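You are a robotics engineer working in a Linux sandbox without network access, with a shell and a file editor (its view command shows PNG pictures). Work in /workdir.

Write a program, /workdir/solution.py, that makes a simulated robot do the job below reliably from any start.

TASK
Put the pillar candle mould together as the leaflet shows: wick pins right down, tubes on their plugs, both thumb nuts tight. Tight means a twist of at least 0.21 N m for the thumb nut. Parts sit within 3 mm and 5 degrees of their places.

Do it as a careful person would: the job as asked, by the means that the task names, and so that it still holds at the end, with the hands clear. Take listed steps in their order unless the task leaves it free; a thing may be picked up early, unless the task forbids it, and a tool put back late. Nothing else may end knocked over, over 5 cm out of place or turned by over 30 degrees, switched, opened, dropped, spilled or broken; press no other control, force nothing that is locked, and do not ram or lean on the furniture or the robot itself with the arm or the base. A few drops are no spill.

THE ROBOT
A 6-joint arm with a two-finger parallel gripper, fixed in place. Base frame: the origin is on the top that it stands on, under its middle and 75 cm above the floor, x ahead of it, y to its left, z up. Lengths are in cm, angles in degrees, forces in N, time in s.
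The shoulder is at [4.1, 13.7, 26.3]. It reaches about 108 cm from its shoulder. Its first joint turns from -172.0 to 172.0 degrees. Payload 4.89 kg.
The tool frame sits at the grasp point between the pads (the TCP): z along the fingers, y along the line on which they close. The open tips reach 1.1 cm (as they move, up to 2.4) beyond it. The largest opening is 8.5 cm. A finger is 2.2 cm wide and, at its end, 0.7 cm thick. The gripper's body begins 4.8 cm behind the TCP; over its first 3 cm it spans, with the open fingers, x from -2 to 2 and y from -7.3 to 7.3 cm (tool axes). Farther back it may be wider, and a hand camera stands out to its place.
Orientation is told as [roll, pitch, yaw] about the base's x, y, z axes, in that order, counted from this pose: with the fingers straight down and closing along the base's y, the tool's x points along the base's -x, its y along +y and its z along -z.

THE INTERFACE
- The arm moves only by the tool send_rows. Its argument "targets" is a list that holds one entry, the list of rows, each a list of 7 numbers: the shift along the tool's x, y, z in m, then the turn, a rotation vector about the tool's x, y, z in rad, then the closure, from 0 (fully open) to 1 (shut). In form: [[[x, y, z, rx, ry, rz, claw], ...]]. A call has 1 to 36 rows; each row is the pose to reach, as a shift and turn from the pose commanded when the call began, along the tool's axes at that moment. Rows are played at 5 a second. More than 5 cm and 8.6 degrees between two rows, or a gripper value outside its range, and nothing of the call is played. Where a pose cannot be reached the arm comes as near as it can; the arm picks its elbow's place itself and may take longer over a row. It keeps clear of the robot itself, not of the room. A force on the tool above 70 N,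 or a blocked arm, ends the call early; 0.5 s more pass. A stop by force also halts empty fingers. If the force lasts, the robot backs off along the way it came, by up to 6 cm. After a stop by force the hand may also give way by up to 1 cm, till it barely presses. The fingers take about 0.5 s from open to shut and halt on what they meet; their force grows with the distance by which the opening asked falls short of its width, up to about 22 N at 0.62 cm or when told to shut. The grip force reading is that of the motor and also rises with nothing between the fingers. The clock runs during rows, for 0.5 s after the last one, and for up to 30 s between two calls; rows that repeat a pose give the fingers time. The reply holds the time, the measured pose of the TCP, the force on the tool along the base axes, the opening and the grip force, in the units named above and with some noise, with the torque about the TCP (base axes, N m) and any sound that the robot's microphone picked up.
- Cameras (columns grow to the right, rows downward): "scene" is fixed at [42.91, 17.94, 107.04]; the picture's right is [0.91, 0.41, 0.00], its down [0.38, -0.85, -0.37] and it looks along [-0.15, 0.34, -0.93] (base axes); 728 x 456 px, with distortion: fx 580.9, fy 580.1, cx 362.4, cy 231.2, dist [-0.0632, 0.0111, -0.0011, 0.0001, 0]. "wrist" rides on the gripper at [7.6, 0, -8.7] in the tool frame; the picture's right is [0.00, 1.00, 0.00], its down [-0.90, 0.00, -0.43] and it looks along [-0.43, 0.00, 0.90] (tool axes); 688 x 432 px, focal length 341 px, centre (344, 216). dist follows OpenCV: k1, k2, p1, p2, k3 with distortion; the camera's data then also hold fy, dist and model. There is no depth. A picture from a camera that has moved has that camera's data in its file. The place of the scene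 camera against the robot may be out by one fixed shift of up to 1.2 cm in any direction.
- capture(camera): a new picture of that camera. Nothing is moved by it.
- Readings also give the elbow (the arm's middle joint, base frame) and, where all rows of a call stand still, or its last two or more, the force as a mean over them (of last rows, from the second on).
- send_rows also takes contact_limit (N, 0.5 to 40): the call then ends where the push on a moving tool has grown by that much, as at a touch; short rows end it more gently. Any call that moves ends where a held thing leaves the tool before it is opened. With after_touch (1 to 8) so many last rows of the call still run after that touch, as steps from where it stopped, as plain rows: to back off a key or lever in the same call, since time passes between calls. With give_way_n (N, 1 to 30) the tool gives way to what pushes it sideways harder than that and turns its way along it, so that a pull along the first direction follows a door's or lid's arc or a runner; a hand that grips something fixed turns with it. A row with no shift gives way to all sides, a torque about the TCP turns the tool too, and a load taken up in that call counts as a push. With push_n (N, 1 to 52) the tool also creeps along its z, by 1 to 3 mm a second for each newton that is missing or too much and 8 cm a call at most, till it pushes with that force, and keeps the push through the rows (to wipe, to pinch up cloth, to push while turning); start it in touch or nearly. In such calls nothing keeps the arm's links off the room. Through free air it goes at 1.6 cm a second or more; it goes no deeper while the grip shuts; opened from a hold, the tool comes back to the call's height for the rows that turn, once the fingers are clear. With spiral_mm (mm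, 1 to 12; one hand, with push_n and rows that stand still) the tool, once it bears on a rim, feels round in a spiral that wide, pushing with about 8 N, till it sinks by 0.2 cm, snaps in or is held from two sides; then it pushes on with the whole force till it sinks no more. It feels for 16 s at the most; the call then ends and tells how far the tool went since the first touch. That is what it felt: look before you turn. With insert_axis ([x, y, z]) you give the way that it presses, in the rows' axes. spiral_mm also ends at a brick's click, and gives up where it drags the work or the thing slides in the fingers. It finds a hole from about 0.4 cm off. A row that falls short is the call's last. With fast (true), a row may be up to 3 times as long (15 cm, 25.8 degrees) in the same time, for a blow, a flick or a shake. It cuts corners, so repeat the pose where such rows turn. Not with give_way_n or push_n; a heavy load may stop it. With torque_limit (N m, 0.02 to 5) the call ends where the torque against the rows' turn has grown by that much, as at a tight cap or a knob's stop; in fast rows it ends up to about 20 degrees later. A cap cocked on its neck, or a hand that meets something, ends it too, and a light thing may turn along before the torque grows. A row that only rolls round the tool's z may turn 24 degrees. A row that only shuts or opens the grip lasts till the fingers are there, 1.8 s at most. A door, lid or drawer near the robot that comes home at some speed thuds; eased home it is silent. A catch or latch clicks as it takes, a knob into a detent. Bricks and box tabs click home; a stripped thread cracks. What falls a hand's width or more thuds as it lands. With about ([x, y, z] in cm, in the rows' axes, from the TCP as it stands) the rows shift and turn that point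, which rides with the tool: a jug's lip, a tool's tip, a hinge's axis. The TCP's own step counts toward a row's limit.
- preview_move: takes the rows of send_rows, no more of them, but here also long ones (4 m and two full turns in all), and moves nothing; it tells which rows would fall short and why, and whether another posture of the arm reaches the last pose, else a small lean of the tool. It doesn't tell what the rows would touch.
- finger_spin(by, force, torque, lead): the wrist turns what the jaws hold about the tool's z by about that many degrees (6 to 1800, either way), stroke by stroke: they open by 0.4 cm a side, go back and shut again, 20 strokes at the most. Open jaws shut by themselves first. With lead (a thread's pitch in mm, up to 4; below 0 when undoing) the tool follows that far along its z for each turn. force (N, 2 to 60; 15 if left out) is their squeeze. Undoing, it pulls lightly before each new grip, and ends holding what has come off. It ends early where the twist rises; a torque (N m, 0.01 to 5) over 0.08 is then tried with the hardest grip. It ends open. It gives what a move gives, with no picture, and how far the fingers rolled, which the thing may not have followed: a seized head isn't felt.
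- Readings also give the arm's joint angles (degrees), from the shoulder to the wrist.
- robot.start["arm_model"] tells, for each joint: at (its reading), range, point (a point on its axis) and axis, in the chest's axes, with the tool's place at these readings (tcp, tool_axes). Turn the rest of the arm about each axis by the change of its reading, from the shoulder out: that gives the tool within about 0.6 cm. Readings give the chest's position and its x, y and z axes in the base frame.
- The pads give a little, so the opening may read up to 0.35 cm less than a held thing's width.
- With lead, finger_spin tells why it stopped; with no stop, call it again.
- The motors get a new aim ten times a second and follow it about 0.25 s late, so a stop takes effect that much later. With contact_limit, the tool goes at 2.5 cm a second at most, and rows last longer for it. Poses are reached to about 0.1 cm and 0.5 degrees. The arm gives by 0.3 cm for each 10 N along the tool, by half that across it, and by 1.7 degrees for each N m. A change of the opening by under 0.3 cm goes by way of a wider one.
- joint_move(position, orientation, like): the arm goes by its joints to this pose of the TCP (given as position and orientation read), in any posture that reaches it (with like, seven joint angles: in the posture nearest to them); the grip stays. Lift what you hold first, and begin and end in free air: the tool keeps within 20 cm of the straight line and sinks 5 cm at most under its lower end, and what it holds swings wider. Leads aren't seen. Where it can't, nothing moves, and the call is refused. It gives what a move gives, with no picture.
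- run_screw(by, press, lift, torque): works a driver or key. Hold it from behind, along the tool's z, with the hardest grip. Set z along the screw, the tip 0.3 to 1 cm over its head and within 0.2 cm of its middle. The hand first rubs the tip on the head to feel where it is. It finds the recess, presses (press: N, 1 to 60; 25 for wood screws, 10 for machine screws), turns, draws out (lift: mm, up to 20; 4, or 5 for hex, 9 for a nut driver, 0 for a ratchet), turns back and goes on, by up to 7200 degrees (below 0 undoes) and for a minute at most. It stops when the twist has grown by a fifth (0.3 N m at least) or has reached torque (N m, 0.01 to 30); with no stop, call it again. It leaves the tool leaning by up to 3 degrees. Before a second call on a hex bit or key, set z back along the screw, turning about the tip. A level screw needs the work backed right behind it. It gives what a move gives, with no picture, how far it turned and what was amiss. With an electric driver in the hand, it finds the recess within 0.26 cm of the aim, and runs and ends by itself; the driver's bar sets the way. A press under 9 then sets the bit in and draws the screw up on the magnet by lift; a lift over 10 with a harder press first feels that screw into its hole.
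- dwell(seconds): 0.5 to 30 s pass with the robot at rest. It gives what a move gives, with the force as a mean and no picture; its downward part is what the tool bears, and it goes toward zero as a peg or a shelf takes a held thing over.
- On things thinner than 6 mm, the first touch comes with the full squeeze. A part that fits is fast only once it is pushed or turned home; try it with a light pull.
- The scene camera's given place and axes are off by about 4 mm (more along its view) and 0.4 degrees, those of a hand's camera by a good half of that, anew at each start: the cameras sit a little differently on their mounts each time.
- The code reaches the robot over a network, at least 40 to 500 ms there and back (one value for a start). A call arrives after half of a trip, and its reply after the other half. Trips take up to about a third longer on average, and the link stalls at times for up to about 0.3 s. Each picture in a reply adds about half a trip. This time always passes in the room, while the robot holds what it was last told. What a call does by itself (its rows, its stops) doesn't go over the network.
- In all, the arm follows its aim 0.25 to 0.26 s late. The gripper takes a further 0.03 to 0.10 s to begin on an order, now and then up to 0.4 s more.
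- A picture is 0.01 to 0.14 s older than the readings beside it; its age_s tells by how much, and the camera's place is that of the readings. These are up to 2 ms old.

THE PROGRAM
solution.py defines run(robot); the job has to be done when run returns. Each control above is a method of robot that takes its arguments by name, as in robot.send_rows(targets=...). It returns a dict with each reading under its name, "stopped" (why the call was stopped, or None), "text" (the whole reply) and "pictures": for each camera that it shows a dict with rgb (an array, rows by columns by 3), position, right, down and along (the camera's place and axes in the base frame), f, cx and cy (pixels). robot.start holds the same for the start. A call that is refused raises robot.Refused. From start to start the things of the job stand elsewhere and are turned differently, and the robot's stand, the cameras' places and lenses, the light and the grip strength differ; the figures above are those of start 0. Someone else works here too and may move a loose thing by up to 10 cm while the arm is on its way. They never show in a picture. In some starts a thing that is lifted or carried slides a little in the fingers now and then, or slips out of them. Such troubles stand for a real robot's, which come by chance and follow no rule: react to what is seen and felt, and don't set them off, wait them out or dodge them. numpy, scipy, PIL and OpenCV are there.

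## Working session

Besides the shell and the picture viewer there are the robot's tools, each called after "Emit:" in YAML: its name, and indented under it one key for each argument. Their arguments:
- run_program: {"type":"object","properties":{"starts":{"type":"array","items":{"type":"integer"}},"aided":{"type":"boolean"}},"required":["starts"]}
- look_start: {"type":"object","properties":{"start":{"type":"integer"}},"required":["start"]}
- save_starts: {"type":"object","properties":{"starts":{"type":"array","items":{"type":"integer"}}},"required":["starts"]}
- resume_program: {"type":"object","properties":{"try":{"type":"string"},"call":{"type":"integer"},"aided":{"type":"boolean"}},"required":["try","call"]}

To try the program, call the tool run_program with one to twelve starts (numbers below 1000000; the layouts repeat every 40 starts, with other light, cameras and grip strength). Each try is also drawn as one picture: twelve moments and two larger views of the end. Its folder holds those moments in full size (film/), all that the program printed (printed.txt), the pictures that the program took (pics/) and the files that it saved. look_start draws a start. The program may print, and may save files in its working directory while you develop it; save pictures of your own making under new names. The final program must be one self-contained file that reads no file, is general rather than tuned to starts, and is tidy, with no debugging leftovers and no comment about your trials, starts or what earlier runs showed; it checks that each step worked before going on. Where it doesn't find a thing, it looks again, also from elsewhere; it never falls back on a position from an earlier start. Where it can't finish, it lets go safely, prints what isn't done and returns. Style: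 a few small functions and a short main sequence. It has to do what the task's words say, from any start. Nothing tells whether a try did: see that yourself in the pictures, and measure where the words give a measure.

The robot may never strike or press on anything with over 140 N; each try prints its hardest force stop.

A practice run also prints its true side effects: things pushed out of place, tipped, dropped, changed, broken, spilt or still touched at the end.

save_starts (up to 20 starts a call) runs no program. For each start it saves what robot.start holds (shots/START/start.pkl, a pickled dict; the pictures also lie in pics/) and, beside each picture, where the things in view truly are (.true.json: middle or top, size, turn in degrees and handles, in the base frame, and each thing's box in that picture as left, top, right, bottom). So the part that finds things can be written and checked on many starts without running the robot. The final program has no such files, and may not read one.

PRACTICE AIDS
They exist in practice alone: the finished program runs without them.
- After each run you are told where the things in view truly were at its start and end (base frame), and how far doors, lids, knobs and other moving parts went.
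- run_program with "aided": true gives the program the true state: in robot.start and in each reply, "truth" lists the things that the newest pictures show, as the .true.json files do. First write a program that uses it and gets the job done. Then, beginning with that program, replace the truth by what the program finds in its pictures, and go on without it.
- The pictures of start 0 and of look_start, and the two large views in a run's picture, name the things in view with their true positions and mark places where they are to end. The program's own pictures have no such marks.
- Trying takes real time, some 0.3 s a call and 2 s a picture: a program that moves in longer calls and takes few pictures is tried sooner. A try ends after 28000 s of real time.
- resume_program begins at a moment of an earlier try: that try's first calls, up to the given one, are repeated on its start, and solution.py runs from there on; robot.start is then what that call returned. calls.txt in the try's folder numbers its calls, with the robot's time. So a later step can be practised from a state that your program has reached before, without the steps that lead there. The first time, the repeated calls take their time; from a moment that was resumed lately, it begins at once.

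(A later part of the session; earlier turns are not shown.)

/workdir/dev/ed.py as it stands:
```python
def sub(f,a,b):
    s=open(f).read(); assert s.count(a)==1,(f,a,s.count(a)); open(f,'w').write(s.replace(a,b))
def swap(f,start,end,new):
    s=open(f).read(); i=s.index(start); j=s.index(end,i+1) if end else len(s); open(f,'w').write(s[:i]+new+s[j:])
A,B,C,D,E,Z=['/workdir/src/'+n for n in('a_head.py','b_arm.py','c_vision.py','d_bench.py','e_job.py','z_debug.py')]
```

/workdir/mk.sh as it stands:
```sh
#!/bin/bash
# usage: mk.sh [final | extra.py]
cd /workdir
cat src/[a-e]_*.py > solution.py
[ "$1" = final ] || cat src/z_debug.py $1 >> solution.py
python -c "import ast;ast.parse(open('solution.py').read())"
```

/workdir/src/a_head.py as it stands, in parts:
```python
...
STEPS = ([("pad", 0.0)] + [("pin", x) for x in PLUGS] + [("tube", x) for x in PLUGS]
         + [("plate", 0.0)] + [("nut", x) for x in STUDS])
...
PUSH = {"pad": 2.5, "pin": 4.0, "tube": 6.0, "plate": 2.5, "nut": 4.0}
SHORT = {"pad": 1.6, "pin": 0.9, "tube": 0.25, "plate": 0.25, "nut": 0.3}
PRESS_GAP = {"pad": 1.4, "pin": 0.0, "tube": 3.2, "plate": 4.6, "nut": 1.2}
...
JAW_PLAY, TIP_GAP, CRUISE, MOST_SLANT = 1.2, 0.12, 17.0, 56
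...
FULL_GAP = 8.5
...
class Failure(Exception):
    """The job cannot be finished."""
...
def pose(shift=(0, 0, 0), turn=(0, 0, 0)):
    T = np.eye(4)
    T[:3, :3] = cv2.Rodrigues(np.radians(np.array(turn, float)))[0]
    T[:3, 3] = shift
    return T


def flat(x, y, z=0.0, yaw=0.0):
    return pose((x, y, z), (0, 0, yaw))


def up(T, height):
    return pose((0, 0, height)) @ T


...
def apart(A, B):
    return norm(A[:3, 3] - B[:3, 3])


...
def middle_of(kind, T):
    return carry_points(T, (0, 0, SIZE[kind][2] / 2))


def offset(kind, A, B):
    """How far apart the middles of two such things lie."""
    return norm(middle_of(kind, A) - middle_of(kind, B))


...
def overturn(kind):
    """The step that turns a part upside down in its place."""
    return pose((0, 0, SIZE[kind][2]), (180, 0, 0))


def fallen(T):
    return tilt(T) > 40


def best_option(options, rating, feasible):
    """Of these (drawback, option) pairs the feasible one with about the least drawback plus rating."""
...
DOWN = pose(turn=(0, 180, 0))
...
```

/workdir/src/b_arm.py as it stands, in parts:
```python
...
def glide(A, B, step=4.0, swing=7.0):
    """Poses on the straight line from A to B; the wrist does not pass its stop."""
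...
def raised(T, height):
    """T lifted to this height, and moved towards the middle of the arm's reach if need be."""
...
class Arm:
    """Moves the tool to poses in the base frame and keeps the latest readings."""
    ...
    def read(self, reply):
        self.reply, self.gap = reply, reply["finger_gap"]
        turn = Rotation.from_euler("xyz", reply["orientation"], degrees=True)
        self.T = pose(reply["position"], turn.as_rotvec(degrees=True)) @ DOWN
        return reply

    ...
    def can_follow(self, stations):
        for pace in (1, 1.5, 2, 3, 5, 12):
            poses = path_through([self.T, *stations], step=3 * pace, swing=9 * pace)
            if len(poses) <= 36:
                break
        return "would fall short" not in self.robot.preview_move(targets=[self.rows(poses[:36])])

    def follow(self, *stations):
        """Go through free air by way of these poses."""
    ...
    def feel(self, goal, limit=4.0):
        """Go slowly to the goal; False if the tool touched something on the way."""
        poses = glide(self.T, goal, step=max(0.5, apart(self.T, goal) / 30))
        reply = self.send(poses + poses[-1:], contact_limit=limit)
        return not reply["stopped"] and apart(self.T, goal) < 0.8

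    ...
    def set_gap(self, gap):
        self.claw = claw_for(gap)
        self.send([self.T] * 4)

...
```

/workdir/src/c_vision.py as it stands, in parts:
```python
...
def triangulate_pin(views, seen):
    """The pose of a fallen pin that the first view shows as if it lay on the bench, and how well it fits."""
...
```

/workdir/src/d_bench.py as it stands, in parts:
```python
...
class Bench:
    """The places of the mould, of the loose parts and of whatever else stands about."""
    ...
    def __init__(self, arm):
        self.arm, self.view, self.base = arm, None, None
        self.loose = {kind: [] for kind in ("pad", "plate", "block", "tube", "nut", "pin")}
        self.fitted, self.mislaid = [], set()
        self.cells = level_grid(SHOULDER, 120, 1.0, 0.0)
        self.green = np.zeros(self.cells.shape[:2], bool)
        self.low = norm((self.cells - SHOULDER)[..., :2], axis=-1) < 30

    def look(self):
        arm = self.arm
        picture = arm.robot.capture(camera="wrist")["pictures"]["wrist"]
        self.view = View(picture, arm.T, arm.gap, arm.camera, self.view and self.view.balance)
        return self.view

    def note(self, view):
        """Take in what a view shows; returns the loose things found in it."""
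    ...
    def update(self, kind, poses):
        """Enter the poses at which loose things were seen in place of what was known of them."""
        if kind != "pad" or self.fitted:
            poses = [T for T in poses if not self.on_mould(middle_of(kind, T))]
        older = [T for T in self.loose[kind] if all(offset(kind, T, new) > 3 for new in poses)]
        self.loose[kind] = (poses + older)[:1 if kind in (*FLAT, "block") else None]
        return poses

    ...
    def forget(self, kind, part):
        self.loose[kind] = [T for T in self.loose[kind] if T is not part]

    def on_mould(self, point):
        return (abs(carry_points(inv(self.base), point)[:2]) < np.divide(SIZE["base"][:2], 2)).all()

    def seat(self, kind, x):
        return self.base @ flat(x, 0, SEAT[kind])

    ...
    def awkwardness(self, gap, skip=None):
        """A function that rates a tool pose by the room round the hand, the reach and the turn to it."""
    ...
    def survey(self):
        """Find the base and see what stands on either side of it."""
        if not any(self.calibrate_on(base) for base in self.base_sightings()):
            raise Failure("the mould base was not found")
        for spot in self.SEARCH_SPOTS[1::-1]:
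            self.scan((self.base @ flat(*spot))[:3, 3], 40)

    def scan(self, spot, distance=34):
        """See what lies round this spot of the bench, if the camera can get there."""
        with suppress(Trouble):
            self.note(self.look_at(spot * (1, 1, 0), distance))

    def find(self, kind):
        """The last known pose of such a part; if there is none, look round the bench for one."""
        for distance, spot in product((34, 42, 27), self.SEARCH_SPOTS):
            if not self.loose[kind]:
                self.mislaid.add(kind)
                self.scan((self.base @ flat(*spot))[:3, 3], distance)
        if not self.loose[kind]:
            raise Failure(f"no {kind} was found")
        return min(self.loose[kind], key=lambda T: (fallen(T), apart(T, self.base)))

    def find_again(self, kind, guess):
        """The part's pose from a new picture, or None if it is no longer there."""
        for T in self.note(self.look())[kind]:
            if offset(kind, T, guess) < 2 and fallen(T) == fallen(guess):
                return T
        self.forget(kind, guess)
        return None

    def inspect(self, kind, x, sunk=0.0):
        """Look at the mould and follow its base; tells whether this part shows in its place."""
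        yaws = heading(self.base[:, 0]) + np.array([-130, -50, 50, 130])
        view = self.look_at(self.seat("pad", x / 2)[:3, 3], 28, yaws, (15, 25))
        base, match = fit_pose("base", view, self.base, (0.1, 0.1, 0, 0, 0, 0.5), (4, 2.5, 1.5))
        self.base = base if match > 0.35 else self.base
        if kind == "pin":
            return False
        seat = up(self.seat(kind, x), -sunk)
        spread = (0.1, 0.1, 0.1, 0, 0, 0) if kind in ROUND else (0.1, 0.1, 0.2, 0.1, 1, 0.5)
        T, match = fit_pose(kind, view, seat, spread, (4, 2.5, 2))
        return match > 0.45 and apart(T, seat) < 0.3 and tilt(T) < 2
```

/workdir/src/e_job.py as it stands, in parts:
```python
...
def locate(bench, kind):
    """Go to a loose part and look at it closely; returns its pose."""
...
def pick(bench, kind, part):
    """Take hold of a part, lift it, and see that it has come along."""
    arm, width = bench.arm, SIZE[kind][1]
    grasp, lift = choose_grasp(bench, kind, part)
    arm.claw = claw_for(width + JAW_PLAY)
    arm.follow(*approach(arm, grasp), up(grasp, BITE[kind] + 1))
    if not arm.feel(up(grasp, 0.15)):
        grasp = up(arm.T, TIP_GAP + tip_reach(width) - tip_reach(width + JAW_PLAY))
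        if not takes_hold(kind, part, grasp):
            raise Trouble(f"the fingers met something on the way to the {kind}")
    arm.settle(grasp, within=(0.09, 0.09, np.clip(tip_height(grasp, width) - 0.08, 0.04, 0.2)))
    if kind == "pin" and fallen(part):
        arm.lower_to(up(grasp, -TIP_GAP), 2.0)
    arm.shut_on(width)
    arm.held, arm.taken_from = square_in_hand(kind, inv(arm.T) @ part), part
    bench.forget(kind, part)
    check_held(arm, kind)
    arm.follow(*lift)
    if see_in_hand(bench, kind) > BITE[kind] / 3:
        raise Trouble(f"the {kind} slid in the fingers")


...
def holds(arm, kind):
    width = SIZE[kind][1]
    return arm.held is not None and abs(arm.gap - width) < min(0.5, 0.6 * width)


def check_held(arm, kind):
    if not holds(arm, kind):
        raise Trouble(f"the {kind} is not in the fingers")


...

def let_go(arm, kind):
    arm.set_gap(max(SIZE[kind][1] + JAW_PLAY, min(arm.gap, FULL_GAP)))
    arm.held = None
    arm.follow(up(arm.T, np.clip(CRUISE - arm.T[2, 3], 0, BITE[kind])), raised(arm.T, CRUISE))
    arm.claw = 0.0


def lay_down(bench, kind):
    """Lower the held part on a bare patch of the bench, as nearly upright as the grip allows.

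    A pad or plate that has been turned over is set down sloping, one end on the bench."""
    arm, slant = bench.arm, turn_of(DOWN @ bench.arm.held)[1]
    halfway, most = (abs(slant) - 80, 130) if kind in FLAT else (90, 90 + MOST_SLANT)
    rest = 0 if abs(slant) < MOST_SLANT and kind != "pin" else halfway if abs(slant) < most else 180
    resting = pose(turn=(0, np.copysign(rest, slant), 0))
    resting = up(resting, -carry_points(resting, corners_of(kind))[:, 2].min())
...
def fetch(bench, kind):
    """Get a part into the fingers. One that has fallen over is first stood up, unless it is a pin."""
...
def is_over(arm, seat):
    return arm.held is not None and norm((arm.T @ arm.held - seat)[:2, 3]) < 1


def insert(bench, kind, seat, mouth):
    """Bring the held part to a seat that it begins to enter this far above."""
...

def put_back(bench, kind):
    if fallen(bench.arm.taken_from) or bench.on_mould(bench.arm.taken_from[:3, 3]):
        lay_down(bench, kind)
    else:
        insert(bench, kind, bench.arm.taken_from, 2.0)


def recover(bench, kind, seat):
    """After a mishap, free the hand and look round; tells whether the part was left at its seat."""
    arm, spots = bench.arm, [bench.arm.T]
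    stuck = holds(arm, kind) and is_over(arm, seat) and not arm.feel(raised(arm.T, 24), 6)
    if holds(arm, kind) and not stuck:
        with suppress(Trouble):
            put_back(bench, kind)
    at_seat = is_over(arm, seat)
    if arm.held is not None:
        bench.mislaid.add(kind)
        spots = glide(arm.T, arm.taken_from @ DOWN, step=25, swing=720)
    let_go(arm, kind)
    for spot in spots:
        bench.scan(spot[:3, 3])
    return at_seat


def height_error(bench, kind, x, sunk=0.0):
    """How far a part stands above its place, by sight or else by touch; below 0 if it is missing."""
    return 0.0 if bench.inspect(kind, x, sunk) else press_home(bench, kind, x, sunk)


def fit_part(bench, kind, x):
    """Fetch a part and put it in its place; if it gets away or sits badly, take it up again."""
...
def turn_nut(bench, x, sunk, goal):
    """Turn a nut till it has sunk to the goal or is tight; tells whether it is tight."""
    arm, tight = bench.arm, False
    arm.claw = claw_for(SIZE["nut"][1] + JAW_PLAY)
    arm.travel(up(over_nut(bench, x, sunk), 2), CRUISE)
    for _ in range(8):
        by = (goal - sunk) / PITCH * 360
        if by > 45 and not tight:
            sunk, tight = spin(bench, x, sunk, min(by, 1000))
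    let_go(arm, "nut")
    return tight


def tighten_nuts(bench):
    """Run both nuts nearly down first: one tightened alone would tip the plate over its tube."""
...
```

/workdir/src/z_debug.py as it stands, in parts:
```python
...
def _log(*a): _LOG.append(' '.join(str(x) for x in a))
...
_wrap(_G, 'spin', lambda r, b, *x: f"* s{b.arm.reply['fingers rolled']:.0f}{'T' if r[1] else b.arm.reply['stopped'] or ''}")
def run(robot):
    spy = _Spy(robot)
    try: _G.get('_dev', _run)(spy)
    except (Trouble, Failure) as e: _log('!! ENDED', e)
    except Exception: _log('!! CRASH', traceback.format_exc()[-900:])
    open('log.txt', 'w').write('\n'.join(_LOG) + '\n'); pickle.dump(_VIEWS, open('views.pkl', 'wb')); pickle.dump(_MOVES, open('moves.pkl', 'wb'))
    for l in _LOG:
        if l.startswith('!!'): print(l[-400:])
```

```bash
cd /workdir && cat > /tmp/e.py <<'EOF'
exec(open('dev/ed.py').read())
sub(A,'SHORT = {"pad": 1.6, "pin": 0.9,','SHORT = {"pad": 1.6, "pin": 1.4,')
sub(D,'self.fitted, self.mislaid = [], set()\n','self.fitted, self.misses, self.mislaid = [], [], set()\n        self.searches = {kind: product((34, 42, 27), self.SEARCH_SPOTS) for kind in self.loose}\n')
sub(D,'''        if kind != "pad" or self.fitted:
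            poses = [T for T in poses if not self.on_mould(middle_of(kind, T))]
''','''        poses = [T for T in poses if apart(T, self.base) < 65 and self.doubts(kind, T) < 3
                 and (fallen(T) or not self.fitted or not self.on_mould(middle_of(kind, T)))]
''')
swap(D,'    def find(self, kind):','    def inspect(','''    def find(self, kind):
        """The last known pose of such a part; if there is none, look round the bench for one."""
        while not self.loose[kind]:
            distance, spot = next(self.searches[kind], (None, None))
            if spot is None:
                raise Failure(f"no {kind} was found")
            self.mislaid.add(kind)
            self.scan((self.base @ flat(*spot))[:3, 3], distance)
        return min(self.loose[kind], key=lambda T: (self.doubts(kind, T), fallen(T), apart(T, self.base)))

    def find_again(self, kind, guess):
        """The part's pose from a new picture, or None if it is no longer there."""
        for T in self.note(self.look())[kind]:
            if offset(kind, T, guess) < 2 and fallen(T) == fallen(guess):
                return self.range_pin(T) if kind == "pin" and fallen(T) else T
        return self.strike_off(kind, guess)

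    def range_pin(self, seen):
        """A fallen pin may lie on something: take its height from a second picture."""
        first, arm = self.view, self.arm
        aside = [(0, pose(side * 7 * seen[:3, 1]) @ up(arm.T, 2)) for side in (-1, 1)]
        arm.follow(best_option(aside, self.awkwardness(FULL_GAP), lambda T: arm.can_follow([T])))
        pin, match = triangulate_pin([first, self.look()], seen)
        if match < 0.3:
            return self.strike_off("pin", seen)
        self.forget("pin", seen)
        self.loose["pin"].append(pin)
        return pin

''')
sub(D,'''    def on_mould(self, point):''','''    def strike_off(self, kind, part):
        """Note that a part is not where it had seemed to be."""
        self.forget(kind, part)
        self.misses.append(middle_of(kind, part))

    def doubts(self, kind, part):
        return sum(norm(middle_of(kind, part) - miss) < 1.5 for miss in self.misses)

    def on_mould(self, point):''')
sub(E,'''    bench.forget(kind, part)
    check_held(arm, kind)
''','''    (bench.forget if holds(arm, kind) else bench.strike_off)(kind, part)
    check_held(arm, kind)
''')
swap(E,'def put_back(','def height_error(','''def put_back(bench, kind):
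    """Set the held part down where it was taken from, or else on a bare patch, or else right here."""
    arm = bench.arm
    with suppress(Trouble):
        if not fallen(arm.taken_from) and not bench.on_mould(arm.taken_from[:3, 3]):
            insert(bench, kind, arm.taken_from, 2.0)
    with suppress(Trouble):
        if holds(arm, kind):
            lay_down(bench, kind)
    if holds(arm, kind):
        arm.feel(up(arm.T, -arm.T[2, 3]), 3.0)


def recover(bench, kind, seat):
    """After a mishap, free the hand and look round; tells whether the part was left at its seat."""
    arm, spots = bench.arm, [bench.arm.T]
    stuck = holds(arm, kind) and is_over(arm, seat) and not arm.feel(raised(arm.T, 24), 6)
    if holds(arm, kind) and not stuck:
        put_back(bench, kind)
    at_seat = is_over(arm, seat)
    if arm.held is not None:
        bench.mislaid.add(kind)
        spots = glide(arm.T, flat(*arm.taken_from[:3, 3]) @ DOWN, step=25, swing=720)
    let_go(arm, kind)
    for spot in spots:
        bench.scan(spot[:3, 3])
    return at_seat


''')
swap(E,'def run(robot):',None,'''def run(robot):
    bench = Bench(Arm(robot))
    try:
        bench.survey()
        for kind, x in STEPS:
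            fit_part(bench, kind, x)
        tighten_nuts(bench)
        print("The mould is together and both thumb nuts are tight.")
    except (Trouble, Failure, robot.Refused) as reason:
        undone = [f"fit a {kind}" for kind, x in STEPS if (kind, x) not in bench.fitted]
        print(f"Stopped: {reason}. Not done: {', '.join([*undone, 'tighten the thumb nuts'])}.")
        with suppress(Trouble, robot.Refused):
            let_go(bench.arm)
''')
s=open(E).read().replace('let_go(arm, kind)','let_go(arm)').replace('let_go(arm, "nut")','let_go(arm)'); open(E,'w').write(s)
swap(E,'def let_go(','def lay_down(','''def let_go(arm):
    """Open the fingers a little if they are shut, and lift the hand clear."""
    if arm.claw == 1.0:
        arm.set_gap(min(arm.gap + JAW_PLAY, FULL_GAP))
    arm.held = None
    arm.follow(up(arm.T, np.clip(CRUISE - arm.T[2, 3], 0, 4)), raised(arm.T, CRUISE))
    arm.claw = 0.0


''')
EOF
python /tmp/e.py; grep -n "spin<\|let_go" runs/021_start3/log.txt | tail -12 | cut -c1-330; grep -n "TROUBLE" -B3 runs/018_start24/log.txt | head -8 | cut -c1-200
```

```text
632:  #344 feel<spin<turn_nut 1026.5 [27.71, -54.52, 14.39] [-0.1, 0.0, -90.1] F [-0.4, 0.4, 0.3] Tq [0.02, -0.01, 0.01] gap 4.23
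633:  #345 settle<spin<turn_nut 1027.9 [27.66, -54.59, 14.41] [-0.1, 0.0, -90.1] F [-0.2, -0.3, 0.6] Tq [-0.01, 0.0, 0.0] gap 4.23
634:  #346 spin<turn_nut<tighten_nuts 1038.8 [27.67, -54.6, 14.34] [-0.1, 0.0, -90.0] F [0.4, -0.2, 0.9] Tq [-0.01, -0.01, 0.0] gap 4.41 mF[0.02, -0.1, 0.04] fingers rolled: 0.0 strokes: 2 stopped: the twist at the wrist rose to the torque asked for
639:  #347 set_gap<let_go<turn_nut 1040.6 [27.67, -54.6, 14.34] [-0.1, 0.0, -90.0] F [0.7, 0.0, 0.3] Tq [0.04, 0.02, -0.01] gap 4.41 mF[-0.11, -0.11, 0.1]
640:  #348 follow<let_go<turn_nut 1042.3 [27.76, -54.64, 16.95] [-0.1, 0.0, -90.0] F [0.3, 0.0, 0.6] Tq [0.01, -0.02, -0.01] gap 4.41 mF[-0.04, 0.4, 0.15]
648:  #353 feel<spin<turn_nut 1053.0 [27.76, -34.32, 14.48] [-0.1, -0.1, -41.3] F [0.3, -0.2, -0.3] Tq [0.01, 0.02, -0.01] gap 4.21
649:  #354 settle<spin<turn_nut 1054.3 [27.79, -34.05, 14.39] [-0.1, -0.1, -41.3] F [-0.3, 0.0, -0.2] Tq [0.04, 0.03, -0.05] gap 4.21
650:  #355 settle<spin<turn_nut 1055.7 [27.79, -34.06, 14.39] [-0.1, -0.1, -41.3] F [0.0, -0.6, -0.5] Tq [-0.03, 0.01, 0.02] gap 4.21
651:  #356 settle<spin<turn_nut 1057.1 [27.71, -34.1, 14.39] [-0.1, -0.1, -41.3] F [-0.4, -0.3, 0.2] Tq [0.02, -0.03, 0.0] gap 4.21
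652:  #357 spin<turn_nut<tighten_nuts 1068.0 [27.7, -34.14, 14.41] [-0.3, -0.1, -40.8] F [0.6, 0.7, -0.7] Tq [0.03, 0.01, 0.0] gap 4.21 mF[0.21, 0.17, -0.03] fingers rolled: 0.0 strokes: 2 stopped: the twist at the wrist rose to the torque asked for
659:  #358 set_gap<let_go<turn_nut 1069.8 [27.7, -34.14, 14.41] [-0.3, -0.1, -40.8] F [-0.5, 0.2, -0.7] Tq [-0.03, 0.02, 0.03] gap 4.21 mF[0.14, -0.06, 0.01]
660:  #359 follow<let_go<turn_nut 1071.6 [27.77, -34.11, 17.07] [-0.3, -0.1, -40.8] F [-0.6, 0.1, 1.0] Tq [-0.01, 0.0, -0.01] gap 4.21 mF[-0.19, 0.32, 0.02]
```

```bash
cd /workdir && grep -n "TRUE pad.* t 1[5-8][0-9]" runs/01*/log.txt | awk -F: '!s[$1]++' | cut -c1-160; for f in $(grep -l "TRUE pad.* t 1[5-8][0-9]" runs/01*/log.txt); do grep -m1 -B4 "TRUE pad.* t 1[5-8][0-9]" $f | cut -c1-220; done; grep -m1 -B8 -A1 "TROUBLE" runs/026_start7/log.txt | cut -c1-220
cat > dev/x_flip.py <<'EOF'

def _dev(robot):
    bench = Bench(Arm(robot)); arm = bench.arm
    bench.survey()
    kind = 'pad' if bench.base[1, 3] > 0 or bench.base[0, 3] > 40 else 'plate'
    part = locate(bench, kind); bench.forget(kind, part); part = part @ overturn(kind)
    pick(bench, kind, part); lay_down(bench, kind)
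    if not fallen(bench.find(kind)):
        part = locate(bench, kind); bench.forget(kind, part); part = part @ overturn(kind)
        pick(bench, kind, part); lay_down(bench, kind)
    _log('* FLIPPED')
    fetch(bench, kind)
EOF
./mk.sh dev/x_flip.py
```

```text
runs/010_start6/log.txt:55:    TRUE pad [22.8, -43.6, 2.7] y -52.0 t 163 [-0.7, 6.1]
runs/018_start24/log.txt:79:    TRUE pad [20.2, -31.1, 2.5] y 1.0 t 150 [0.6, 4.4]
  #24 follow<pick<fit_part 48.4 [28.09, -28.79, 6.48] [0.4, 0.3, 1.3] F [-0.2, -0.9, -1.6] Tq [0.03, -0.02, -0.02] gap 5.39 mF[0.05, -0.01, -0.91]
    TRUE pad [28.1, -28.8, 4.9] y 1.0 t 0 [4.2, 5.5]
* picked pad [-0.02  0.   -2.21][ 0.   -0.17  0.  ] #24
  #25 follow<travel<insert 51.8 [27.97, -39.73, 17.99] [0.2, 0.2, -46.0] F [0.1, -0.4, -0.2] Tq [0.01, -0.01, 0.0] gap 0.0 stopped in row 14: the held thing left the tool; the commanded pose is now the measured one
    TRUE pad [22.8, -43.6, 2.7] y -52.0 t 163 [-0.7, 6.1]
  #37 follow<pick<fit_part 89.6 [26.92, -30.26, 6.26] [-28.9, 0.2, 1.1] F [-0.4, -0.2, 0.2] Tq [-0.02, 0.03, -0.02] gap 6.59 mF[0.22, -0.25, -0.09]
  #38 feel<pick<fit_part 91.7 [27.07, -30.37, 3.87] [-29.2, -0.1, 1.0] F [-0.4, 0.3, 0.1] Tq [0.0, 0.01, 0.03] gap 6.59
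  #39 settle<pick<fit_part 92.9 [27.05, -30.2, 3.88] [-29.2, -0.1, 1.1] F [0.1, 0.5, -0.4] Tq [-0.01, -0.01, 0.03] gap 6.59
  #40 shut_on<pick<fit_part 95.0 [27.09, -30.2, 3.94] [-29.2, -0.2, 1.1] F [0.1, 0.9, -0.4] Tq [0.05, -0.04, -0.01] gap 5.38 mF[0.19, -0.34, 0.22]
    TRUE pad [20.2, -31.1, 2.5] y 1.0 t 150 [0.6, 4.4]
  #27 can_follow<feasible<best_option every row is in reach
   grasp pad (21.98 -24.97 1.33 y174.3 t0.5) held [ 2.    0.   -1.43][ 0. -0.  0.] room 2.1 clear 0.19
  #28 follow<pick<fetch 54.7 [19.94, -25.0, 4.96] [0.5, 0.3, -5.7] F [0.1, 0.1, 0.2] Tq [-0.01, 0.01, -0.01] gap 6.61 mF[0.57, -0.35, 0.02]
  #29 feel<pick<fetch 56.9 [20.0, -25.03, 2.92] [0.5, 0.3, -5.7] F [-0.5, -0.6, 0.1] Tq [0.03, 0.01, -0.04] gap 6.61
  #30 shut_on<pick<fetch 59.2 [20.01, -25.06, 2.95] [0.5, 0.3, -5.6] F [0.2, -0.2, 0.0] Tq [0.0, 0.02, 0.04] gap 5.45 mF[0.04, -0.14, 0.66]
    TRUE pad [22.0, -25.2, 1.9] y -5.0 t 0 [1.2, 2.5]
  #31 follow<pick<fetch 61.3 [20.09, -28.05, 5.81] [0.3, 0.5, -6.0] F [-0.8, 0.1, -0.2] Tq [-0.02, 0.0, 0.0] gap 0.0 mF[-0.03, -0.41, -0.13] stopped in row 4: the held thing left the tool; the commanded pose is now the m
    TRUE pad [21.9, -26.9, 1.9] y -2.0 t 0 [1.2, 2.5]
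!! TROUBLE in pick the arm did not get there (stopped in row 4: the held thing left the tool; the commanded pose is now the measured one)
  #32 set_gap<let_go<recover 63.3 [20.09, -28.05, 5.81] [0.3, 0.5, -6.0] F [0.1, -0.1, 1.1] Tq [0.0, 0.0, -0.01] gap 6.6 mF[0.06, 0.05, -0.01]
```

Emit:
run_program:
  starts: [1,20,17,19]
  aided: true

```text
start 1: the program ran to its end; ended at 177 s after 106 calls; force stops 0; side effects: pm seal is still touched; picture: runs/027_start1/film.png
truly, at the start (base frame, cm): red sealing pad middle [3.1, 36.3, 1.9], turned 157.0 degrees; blue pouring plate middle [-0.6, 27.5, 1.9], turned 157.0 degrees; wick pin middle [52.3, 65.5, 6.1], turned 32.0 degrees; mould tube middle [37.6, 48.7, 3.8], turned -101.0 degrees; wick pin middle [49.7, 69.8, 6.1], turned 32.0 degrees; mould tube middle [39.4, 63.7, 3.8], turned 22.0 degrees; wick pin middle [47.0, 74.0, 6.1], turned 32.0 degrees; mould tube middle [32.5, 75.8, 3.8], turned -41.0 degrees; thumb nut middle [14.5, 62.6, 0.9], turned 125.0 degrees; thumb nut middle [27.8, 70.4, 0.9], turned -121.0 degrees
truly, at the end (base frame, cm): red sealing pad middle [49.6, 42.5, 3.6], turned 60.0 degrees; wick pin middle [52.3, 65.5, 6.1], turned 32.0 degrees; mould tube middle [37.6, 48.7, 3.8], turned -101.0 degrees; wick pin middle [49.7, 69.8, 6.1], turned 32.0 degrees; mould tube middle [39.4, 63.7, 3.8], turned 22.0 degrees; wick pin middle [47.0, 74.0, 6.1], turned 32.0 degrees; mould tube middle [32.5, 75.8, 3.8], turned -41.0 degrees; thumb nut middle [14.5, 62.6, 0.9], turned 125.0 degrees; thumb nut middle [27.8, 70.4, 0.9], turned -121.0 degrees; pin block middle [49.6, 69.8, 1.3], turned 32.0 degrees; mould base middle [19.0, 51.2, 6.2], turned 45.0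 degrees

start 20: the program ran to its end; ended at 135 s after 82 calls; force stops 0; side effects: pm seal is still touched; picture: runs/027_start20/film.png
truly, at the start (base frame, cm): red sealing pad middle [41.0, 5.3, 1.9], turned -124.0 degrees; blue pouring plate middle [20.6, 13.6, 0.7], turned 2.0 degrees; wick pin middle [73.5, -41.5, 6.1], turned -35.0 degrees; mould tube middle [52.6, -29.9, 3.8], turned 113.0 degrees; wick pin middle [76.4, -37.5, 6.1], turned -35.0 degrees; mould tube middle [68.7, -30.9, 3.8], turned 104.0 degrees; wick pin middle [79.3, -33.4, 6.1], turned -35.0 degrees; mould tube middle [82.3, -20.9, 3.8], turned 158.0 degrees; thumb nut middle [57.3, -6.5, 0.9], turned -77.0 degrees; thumb nut middle [74.2, -24.1, 0.9], turned 126.0 degrees; mould base middle [51.2, -11.9, 6.2], turned -45.0 degrees; pin block middle [76.4, -37.3, 1.3], turned -36.0 degrees
truly, at the end (base frame, cm): red sealing pad middle [29.1, -10.5, 3.6], turned 119.0 degrees; blue pouring plate middle [20.6, 13.6, 0.7], turned 2.0 degrees; wick pin middle [73.5, -41.5, 6.1], turned -35.0 degrees; mould tube middle [52.6, -29.9, 3.8], turned 113.0 degrees; wick pin middle [76.4, -37.5, 6.1], turned -35.0 degrees; mould tube middle [68.7, -30.9, 3.8], turned 104.0 degrees; wick pin middle [79.3, -33.4, 6.1], turned -35.0 degrees; mould tube middle [82.3, -20.9, 3.8], turned 158.0 degrees; thumb nut middle [57.3, -6.5, 0.9], turned -77.0 degrees; thumb nut middle [74.2, -24.1, 0.9], turned 126.0 degrees; mould base middle [51.2, -11.9, 6.2], turned -45.0 degrees; plate rest middle [35.4, 8.1, 0.6], turned -45.0 degrees

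start 17: the program ran to its end; ended at 52 s after 25 calls; force stops 0; side effects: pillar mould leaflet is still touched; picture: runs/027_start17/film.png
truly, at the start (base frame, cm): red sealing pad middle [25.2, -27.8, 1.9], turned 26.0 degrees; blue pouring plate middle [40.0, -9.8, 0.7], turned 144.0 degrees; wick pin middle [25.7, -86.9, 6.1], turned -52.0 degrees; mould tube middle [11.7, -74.2, 3.8], turned -124.0 degrees; wick pin middle [29.6, -83.8, 6.1], turned -52.0 degrees; mould tube middle [29.4, -69.8, 3.8], turned 129.0 degrees; wick pin middle [33.6, -80.7, 6.1], turned -52.0 degrees; mould tube middle [51.3, -77.3, 3.8], turned 57.0 degrees; thumb nut middle [40.9, -59.6, 0.9], turned 81.0 degrees; thumb nut middle [43.6, -73.7, 0.9], turned 169.0 degrees; mould base middle [27.8, -49.6, 6.2], turned -90.0 degrees; plate rest middle [21.4, -23.1, 0.6], turned -73.0 degrees
truly, at the end (base frame, cm): red sealing pad middle [25.2, -27.8, 1.9], turned 26.0 degrees; blue pouring plate middle [40.0, -9.8, 0.7], turned 144.0 degrees; wick pin middle [25.7, -86.9, 6.1], turned -52.0 degrees; mould tube middle [11.7, -74.2, 3.8], turned -124.0 degrees; wick pin middle [29.6, -83.8, 6.1], turned -52.0 degrees; mould tube middle [29.4, -69.8, 3.8], turned 129.0 degrees; wick pin middle [33.6, -80.7, 6.1], turned -52.0 degrees; mould tube middle [51.3, -77.3, 3.8], turned 57.0 degrees; thumb nut middle [40.9, -59.6, 0.9], turned 81.0 degrees; thumb nut middle [43.6, -73.7, 0.9], turned 169.0 degrees; plate rest middle [21.4, -23.1, 0.6], turned -73.0 degrees; leaflet middle [58.0, -48.4, 13.3], turned -91.0 degrees; mould base middle [27.8, -49.6, 6.2], turned -90.0 degrees; folded green t-shirt middle [40.9, 24.7, 3.1], turned -89.0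 degrees; folded green t-shirt middle [40.8, 23.9, 1.0], turned -91.0 degrees
!! TROUBLE in pick the arm did not get there (stopped in row 14: the arm was blocked (hand on something outside); the commanded pose is now the measured one)
!! ENDED the arm did not get there (stopped in row 14: the arm was blocked (hand on something outside); the commanded pose is now the measured one)

start 19: the program ran to its end; ended at 253 s after 170 calls; force stops 0; side effects: none; picture: runs/027_start19/film.png
truly, at the start (base frame, cm): red sealing pad middle [11.4, -46.4, 0.7], turned 112.0 degrees; blue pouring plate middle [40.2, -7.4, 1.8], turned -141.0 degrees; wick pin middle [28.0, -75.9, 6.1], turned -108.0 degrees; mould tube middle [17.0, -65.5, 3.8], turned -122.0 degrees; wick pin middle [32.7, -77.5, 6.1], turned -108.0 degrees; mould tube middle [27.3, -60.0, 3.8], turned -23.0 degrees; wick pin middle [37.5, -79.0, 6.1], turned -108.0 degrees; mould tube middle [46.7, -66.8, 3.8], turned 79.0 degrees; thumb nut middle [41.3, -42.4, 0.9], turned -120.0 degrees; thumb nut middle [36.3, -36.2, 0.9], turned -179.0 degrees; leaflet middle [58.2, -39.6, 13.3], turned -90.0 degrees; plate rest middle [30.8, -14.3, 0.6], turned -90.0 degrees; mould base middle [27.8, -39.6, 6.2], turned -90.0 degrees
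truly, at the end (base frame, cm): red sealing pad middle [11.4, -46.4, 0.7], turned 112.0 degrees; blue pouring plate middle [1.1, -65.0, 0.7], turned 90.0 degrees; mould tube middle [17.0, -65.5, 3.8], turned -122.0 degrees; wick pin middle [32.7, -77.5, 6.1], turned -108.0 degrees; mould tube middle [27.3, -60.0, 3.8], turned -23.0 degrees; wick pin middle [37.5, -79.0, 6.1], turned -108.0 degrees; mould tube middle [46.7, -66.8, 3.8], turned 79.0 degrees; thumb nut middle [41.3, -42.4, 0.9], turned -120.0 degrees; thumb nut middle [36.3, -36.2, 0.9], turned -179.0 degrees; pin block middle [32.9, -77.5, 1.3], turned -108.0 degrees; mould base middle [27.8, -39.6, 6.2], turned -90.0 degrees
!! ENDED the plate could not be turned upright
```

```bash
cd /workdir; ./sm 027
```

```text
== 027_start1: laid pad #48 FLIPPED 0.06 laid pad #70 laid pad #93
== 027_start17: !! TROUBLE in pick the arm did not get there (stopped in row 14: the arm was blocked (hand on something outside)) !! ENDED the arm did not get there (stopped in row 14: the arm was blocked (hand on something outside))
== 027_start19: laid plate #42 FLIPPED 0.08 laid plate #68 0.06 laid plate #93 SLID plate [ 2.15 -0.02 0.19] t180 #107 shut_on 0.10 laid plate #119 SLID plate [-2.03 0.03 -0.02] t180 #133 shut_on 0.12 laid plate #145 0.07 laid plate #170 !! ENDED the plate could not be turned upright
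== 027_start20: laid pad #40 FLIPPED SLID plate [-2.16 -0.18 -2.03] t0 #50 follow SLID pad [14.22 4.65 -7.82] t64 #53 follow laid pad #60
```

```bash
cd /workdir && f() { ./lg $1 $2 $3 200 | grep -v "TRUE \(pin\|tube\|nut\|base\|rest\|block\)\|inhand\|picked\|settle" | sed 's/ Tq \[[^]]*\]//; s/\(pin\|nut\|block\|tube\)([^)]*) *//g; s/can_follow<feasible<best_option would fall short: row [0-9, ]*//; s/ mF.*\]//' | cut -c1-150; }; f 027_start17 20 25; echo; f 027_start19 34 108 | grep -v "lower_to\|let_go\|feel<"; echo; f 027_start20 40 60
```

```text
   saw pad(25.22 -27.81 1.27 y26.1 t0.8) plate(40.00 -9.75 0.02 y144.2 t0.2)
   grasp plate (40.00 -9.75 0.02 y144.2 t0.2) held [-0.    0.   -2.14][ 0. -0.  0.] room 9.2 clear 1.40
  #22 follow<locate<_dev 44.4 [39.96, -9.8, 9.69] [-0.3, 0.0, -35.6] F [-0.1, -0.2, -0.5] gap 8.55
   saw pad(25.26 -28.00 1.08 y26.9 t0.9) plate(40.00 -9.78 0.01 y144.2 t0.4)
   grasp plate (40.00 -9.78 0.51 y144.2 t179.6) held [-4.64  0.   -9.3 ][  0. 126.   0.] room 11.0 clear -0.98
  #25 follow<pick<_dev 51.5 [48.57, -15.66, 16.69] [0.8, 53.2, -35.1] F [-0.7, -0.1, 0.4] gap 6.55 the wrist leant on something, up to 25 N stops so f

  #35 follow<lay_down<_dev 71.6 [5.27, -57.16, 28.92] [-2.1, -77.7, -118.6] F [0.0, -0.1, -1.2] gap 5.42
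    TRUE plate [1.3, -63.8, 22.2] y 59.0 t 138 [13.6, 30.8]
  #36 follow<lay_down<_dev 73.8 [5.09, -58.04, 15.64] [1.5, -80.2, -121.6] F [0.1, -0.5, -0.4] gap 5.42
    TRUE plate [1.1, -65.0, 9.2] y 60.0 t 140 [1.0, 17.4]
    TRUE plate [1.1, -64.9, 7.6] y 60.0 t 140 [-0.6, 15.9]
    TRUE plate [2.0, -63.5, 0.7] y 62.0 t 180 [0.0, 1.3]
  #41 follow<travel<aim_at 84.2 [5.83, -65.53, 18.52] [-15.2, 14.6, -102.1] F [0.1, -0.3, 0.7] gap 8.53
   saw pad(11.49 -46.41 -0.11 y112.0 t1.2) plate(1.96 -63.53 1.33 y61.9 t179.7) 
* laid plate #42
* FLIPPED
  #44 follow<travel<aim_at 87.2 [1.44, -66.58, 14.09] [-0.3, 24.9, -99.8] F [-0.7, 0.5, 0.7] gap 8.53
   saw pad(11.52 -46.43 -0.08 y111.2 t1.9) plate(1.93 -63.51 0.76 y61.9 t2.8) 
   grasp plate (1.93 -63.51 0.76 y61.9 t2.8) held [-2.    0.   -1.57][ 0. -0.  0.] room 2.2 clear 1.39
  #47 follow<locate<fetch 91.9 [1.14, -65.44, 9.81] [-2.9, 0.4, -118.1] F [-0.2, 0.3, -1.2] gap 8.53
   saw plate(1.98 -63.45 1.51 y61.9 t179.1)
  #50 follow<travel<aim_at 95.3 [0.58, -66.08, 14.33] [0.1, 24.9, -120.1] F [-0.1, 0.1, -0.6] gap 8.53
   saw pad(11.50 -46.44 -0.13 y110.9 t3.0) plate(1.95 -63.52 1.35 y61.9 t179.9) 
   grasp plate (1.95 -63.52 1.35 y61.9 t179.9) held [-3.5   0.   -1.36][  0. 173.   0.] room 2.3 clear 1.45
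  #53 follow<pick<fetch 99.9 [0.3, -66.66, 4.31] [0.1, 6.8, -118.3] F [-0.2, 1.0, -0.7] gap 6.62
  #56 shut_on<pick<fetch 104.8 [0.21, -66.69, 2.27] [0.0, 6.8, -117.8] F [0.2, 0.9, 0.3] gap 5.39
    TRUE plate [1.9, -63.5, 0.7] y 62.0 t 180 [0.0, 1.3]
  #57 follow<pick<fetch 106.2 [0.2, -66.73, 5.3] [0.0, 6.8, -118.3] F [-0.5, 0.5, -0.3] gap 5.39
    TRUE plate [1.9, -63.6, 3.6] y 61.0 t 180 [3.0, 4.3]
  #60 follow<lay_down<fetch 112.1 [1.02, -68.69, 3.68] [0.3, 7.1, -90.1] F [-0.4, -0.5, -1.1] gap 5.39
    TRUE plate [1.1, -65.1, 2.0] y 90.0 t 180 [1.3, 2.8]
    TRUE plate [1.0, -65.0, 0.8] y 90.0 t 180 [0.1, 1.6]
    TRUE plate [1.0, -65.0, 0.7] y 90.0 t 180 [0.0, 1.3]
    TRUE plate [1.0, -64.9, 0.7] y 90.0 t 180 [0.0, 1.3]
* left 0.08
  #67 follow<travel<aim_at 124.1 [5.8, -63.67, 18.6] [-15.5, 15.0, -82.4] F [0.0, 0.3, 0.3] gap 8.53
   saw pad(11.48 -46.43 -0.04 y112.0 t1.0) plate(1.00 -64.94 1.30 y90.0 t179.4) 
* laid plate #68
  #70 follow<travel<aim_at 127.0 [1.61, -67.95, 14.01] [-0.2, 24.9, -80.1] F [0.3, -0.6, 0.2] gap 8.53
   saw pad(11.48 -46.50 0.06 y111.5 t1.2) plate(1.01 -64.94 1.37 y89.8 t179.9) 
  #72 (row 14: the arm would meet the robot's body; short by 1.7 cm
  #73 (row 14: the arm would meet the robot's body; short by 1.7 cm
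  #74 (row 14: the arm would meet the robot's body; short by 1.8 cm
  #75 (row 12: the arm would meet the robot's body; short b
  #76 (row 12: the arm would meet the robot's body; short b
  #77 (row 12: the arm would meet the robot's body; short b
   grasp plate (1.01 -64.94 1.37 y89.8 t179.9) held [-2.    0.   -0.93][  0. 180.   0.] room 2.3 clear 1.55
  #79 follow<pick<fetch 133.0 [1.22, -66.91, 4.43] [0.5, -0.1, -89.9] F [-1.1, -0.2, -0.6] gap 6.66
  #81 shut_on<pick<fetch 137.1 [1.2, -66.96, 2.47] [-0.1, -0.2, -90.4] F [0.0, 0.7, -0.9] gap 5.43
    TRUE plate [1.2, -64.9, 0.7] y 90.0 t 180 [0.0, 1.3]
  #82 follow<pick<fetch 138.5 [1.24, -66.92, 5.27] [-0.1, 0.3, -89.9] F [-0.7, -0.2, -1.5] gap 5.43
    TRUE plate [1.2, -64.9, 3.4] y 91.0 t 180 [2.7, 4.2]
  #85 follow<lay_down<fetch 143.0 [1.08, -67.03, 3.86] [-0.1, -0.3, -89.9] F [-0.6, -0.4, -0.9] gap 5.43
    TRUE plate [1.1, -65.0, 2.1] y 91.0 t 180 [1.4, 2.7]
    TRUE plate [0.9, -65.0, 0.9] y 91.0 t 180 [0.2, 1.6]
    TRUE plate [0.9, -65.0, 0.7] y 91.0 t 180 [0.0, 1.3]
* left 0.06
  #92 follow<travel<aim_at 156.5 [5.82, -63.74, 18.52] [-15.2, 15.0, -82.2] F [0.4, -0.1, -0.2] gap 8.53
   saw pad(11.45 -46.41 -0.03 y112.2 t0.6) plate(0.90 -64.97 1.27 y90.7 t179.1) 
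* laid plate #93
  #95 follow<travel<aim_at 159.4 [1.31, -67.95, 14.02] [0.0, 25.0, -79.9] F [-0.1, -0.1, -0.6] gap 8.53
   saw pad(11.44 -46.43 0.09 y111.6 t1.1) plate(0.91 -64.94 1.37 y90.7 t179.5) 
  #97 (row 14: the arm would meet the robot's body; short by 1.7 cm
  #98 (row 14: the arm would meet the robot's body; short by 1.8 cm
  #99 (row 13: the arm would meet the robot's body; short by 1.
  #100 (row 12: the arm would meet the robot's body; short 
  #101 (row 13: the arm would meet the robot's body; short by 1
  #102 (row 14: the arm would meet the robot's body; short by 1.8 c
   grasp plate (0.91 -64.94 1.37 y90.7 t179.5) held [-0.03  0.   -0.94][  0. 173.   0.] room 2.3 clear 1.44
  #104 follow<pick<fetch 164.6 [0.87, -65.11, 4.45] [0.2, 7.0, -89.6] F [-0.1, -0.1, 0.4] gap 6.66
  #107 shut_on<pick<fetch 169.6 [0.91, -65.11, 2.27] [0.7, 6.9, -89.0] F [0.2, -0.7, 0.7] gap 5.39
* SLID plate [ 2.15 -0.02  0.19] t180 #107 shut_on
  #108 follow<pick<fetch 171.0 [0.84, -65.07, 5.3] [0.7, 7.0, -89.0] F [-0.5, -0.1, -0.4] gap 5.39

   saw pad(25.56 -1.59 1.99 y93.1 t172.7) plate(20.48 13.73 -0.00 y2.2 t0.6)
* laid pad #40
* FLIPPED
  #42 follow<travel<aim_at 86.0 [27.18, -4.14, 14.68] [-0.2, 25.1, -59.9] F [0.1, 0.7, -0.3] gap 8.55
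   saw pad(25.65 -1.61 2.11 y93.1 t173.6) plate(20.54 13.66 -0.02 y1.9 t0.9)
   grasp pad (25.65 -1.61 2.11 y93.1 t173.6) held [ 5.71  0.   -8.48][  -0. -126.   -0.] room 5.7 clear 1.80
  #45 follow<pick<fetch 93.1 [24.83, 8.26, 5.42] [6.1, -48.7, -91.9] F [0.3, -0.1, 0.1] gap 6.63
  #46 feel<pick<fetch 94.9 [25.21, 8.73, 3.39] [6.0, -48.8, -91.8] F [0.2, -0.3, 0.7] gap 6.63
  #49 shut_on<pick<fetch 99.0 [25.07, 8.57, 3.4] [6.1, -48.7, -91.8] F [0.3, -0.9, 0.0] gap 5.4
    TRUE pad [25.7, -1.6, 1.3] y -87.0 t 174 [-0.5, 3.0]
  #50 follow<pick<fetch 100.3 [25.05, 8.69, 6.36] [5.9, -48.8, -91.6] F [-0.1, -1.1, -0.8] gap 5.4
    TRUE pad [25.7, -1.4, 4.2] y -87.0 t 174 [2.5, 6.0]
* SLID plate [-2.16 -0.18 -2.03] t0 #50 follow
  #53 follow<lay_down<fetch 108.7 [30.57, -10.99, 30.69] [-0.2, 77.3, -61.0] F [0.9, -0.2, -1.1] gap 5.4
    TRUE pad [27.8, -5.9, 22.4] y 119.0 t 64 [11.7, 33.2]
* SLID pad [14.22  4.65 -7.82] t64 #53 follow
  #54 follow<lay_down<fetch 110.8 [29.78, -11.7, 16.95] [0.7, 80.8, -59.8] F [2.5, -4.3, 8.8] gap 5.4
    TRUE pad [26.3, -5.5, 9.8] y 119.0 t 54 [0.0, 19.6]
  #55 feel<lay_down<fetch 111.8 [29.76, -11.7, 16.95] [1.0, 80.8, -59.4] F [0.2, 0.0, 2.0] gap 5.4 stopped in row 2: TOUCH
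  #56 set_gap<let_go<lay_down 113.3 [29.65, -11.68, 16.97] [-0.7, 79.7, -61.2] F [-0.2, 0.0, 0.2] gap 6.67
    TRUE pad [29.2, -10.6, 0.7] y 119.0 t 0 [0.0, 1.3]
  #57 follow<let_go<lay_down 114.7 [29.68, -11.57, 16.99] [-0.7, 79.7, -61.2] F [0.8, 0.3, 0.5] gap 6.67
  #59 follow<travel<aim_at 118.9 [29.75, -1.96, 18.56] [-15.3, 15.0, -61.8] F [0.7, 0.1, -0.2] gap 8.52
```

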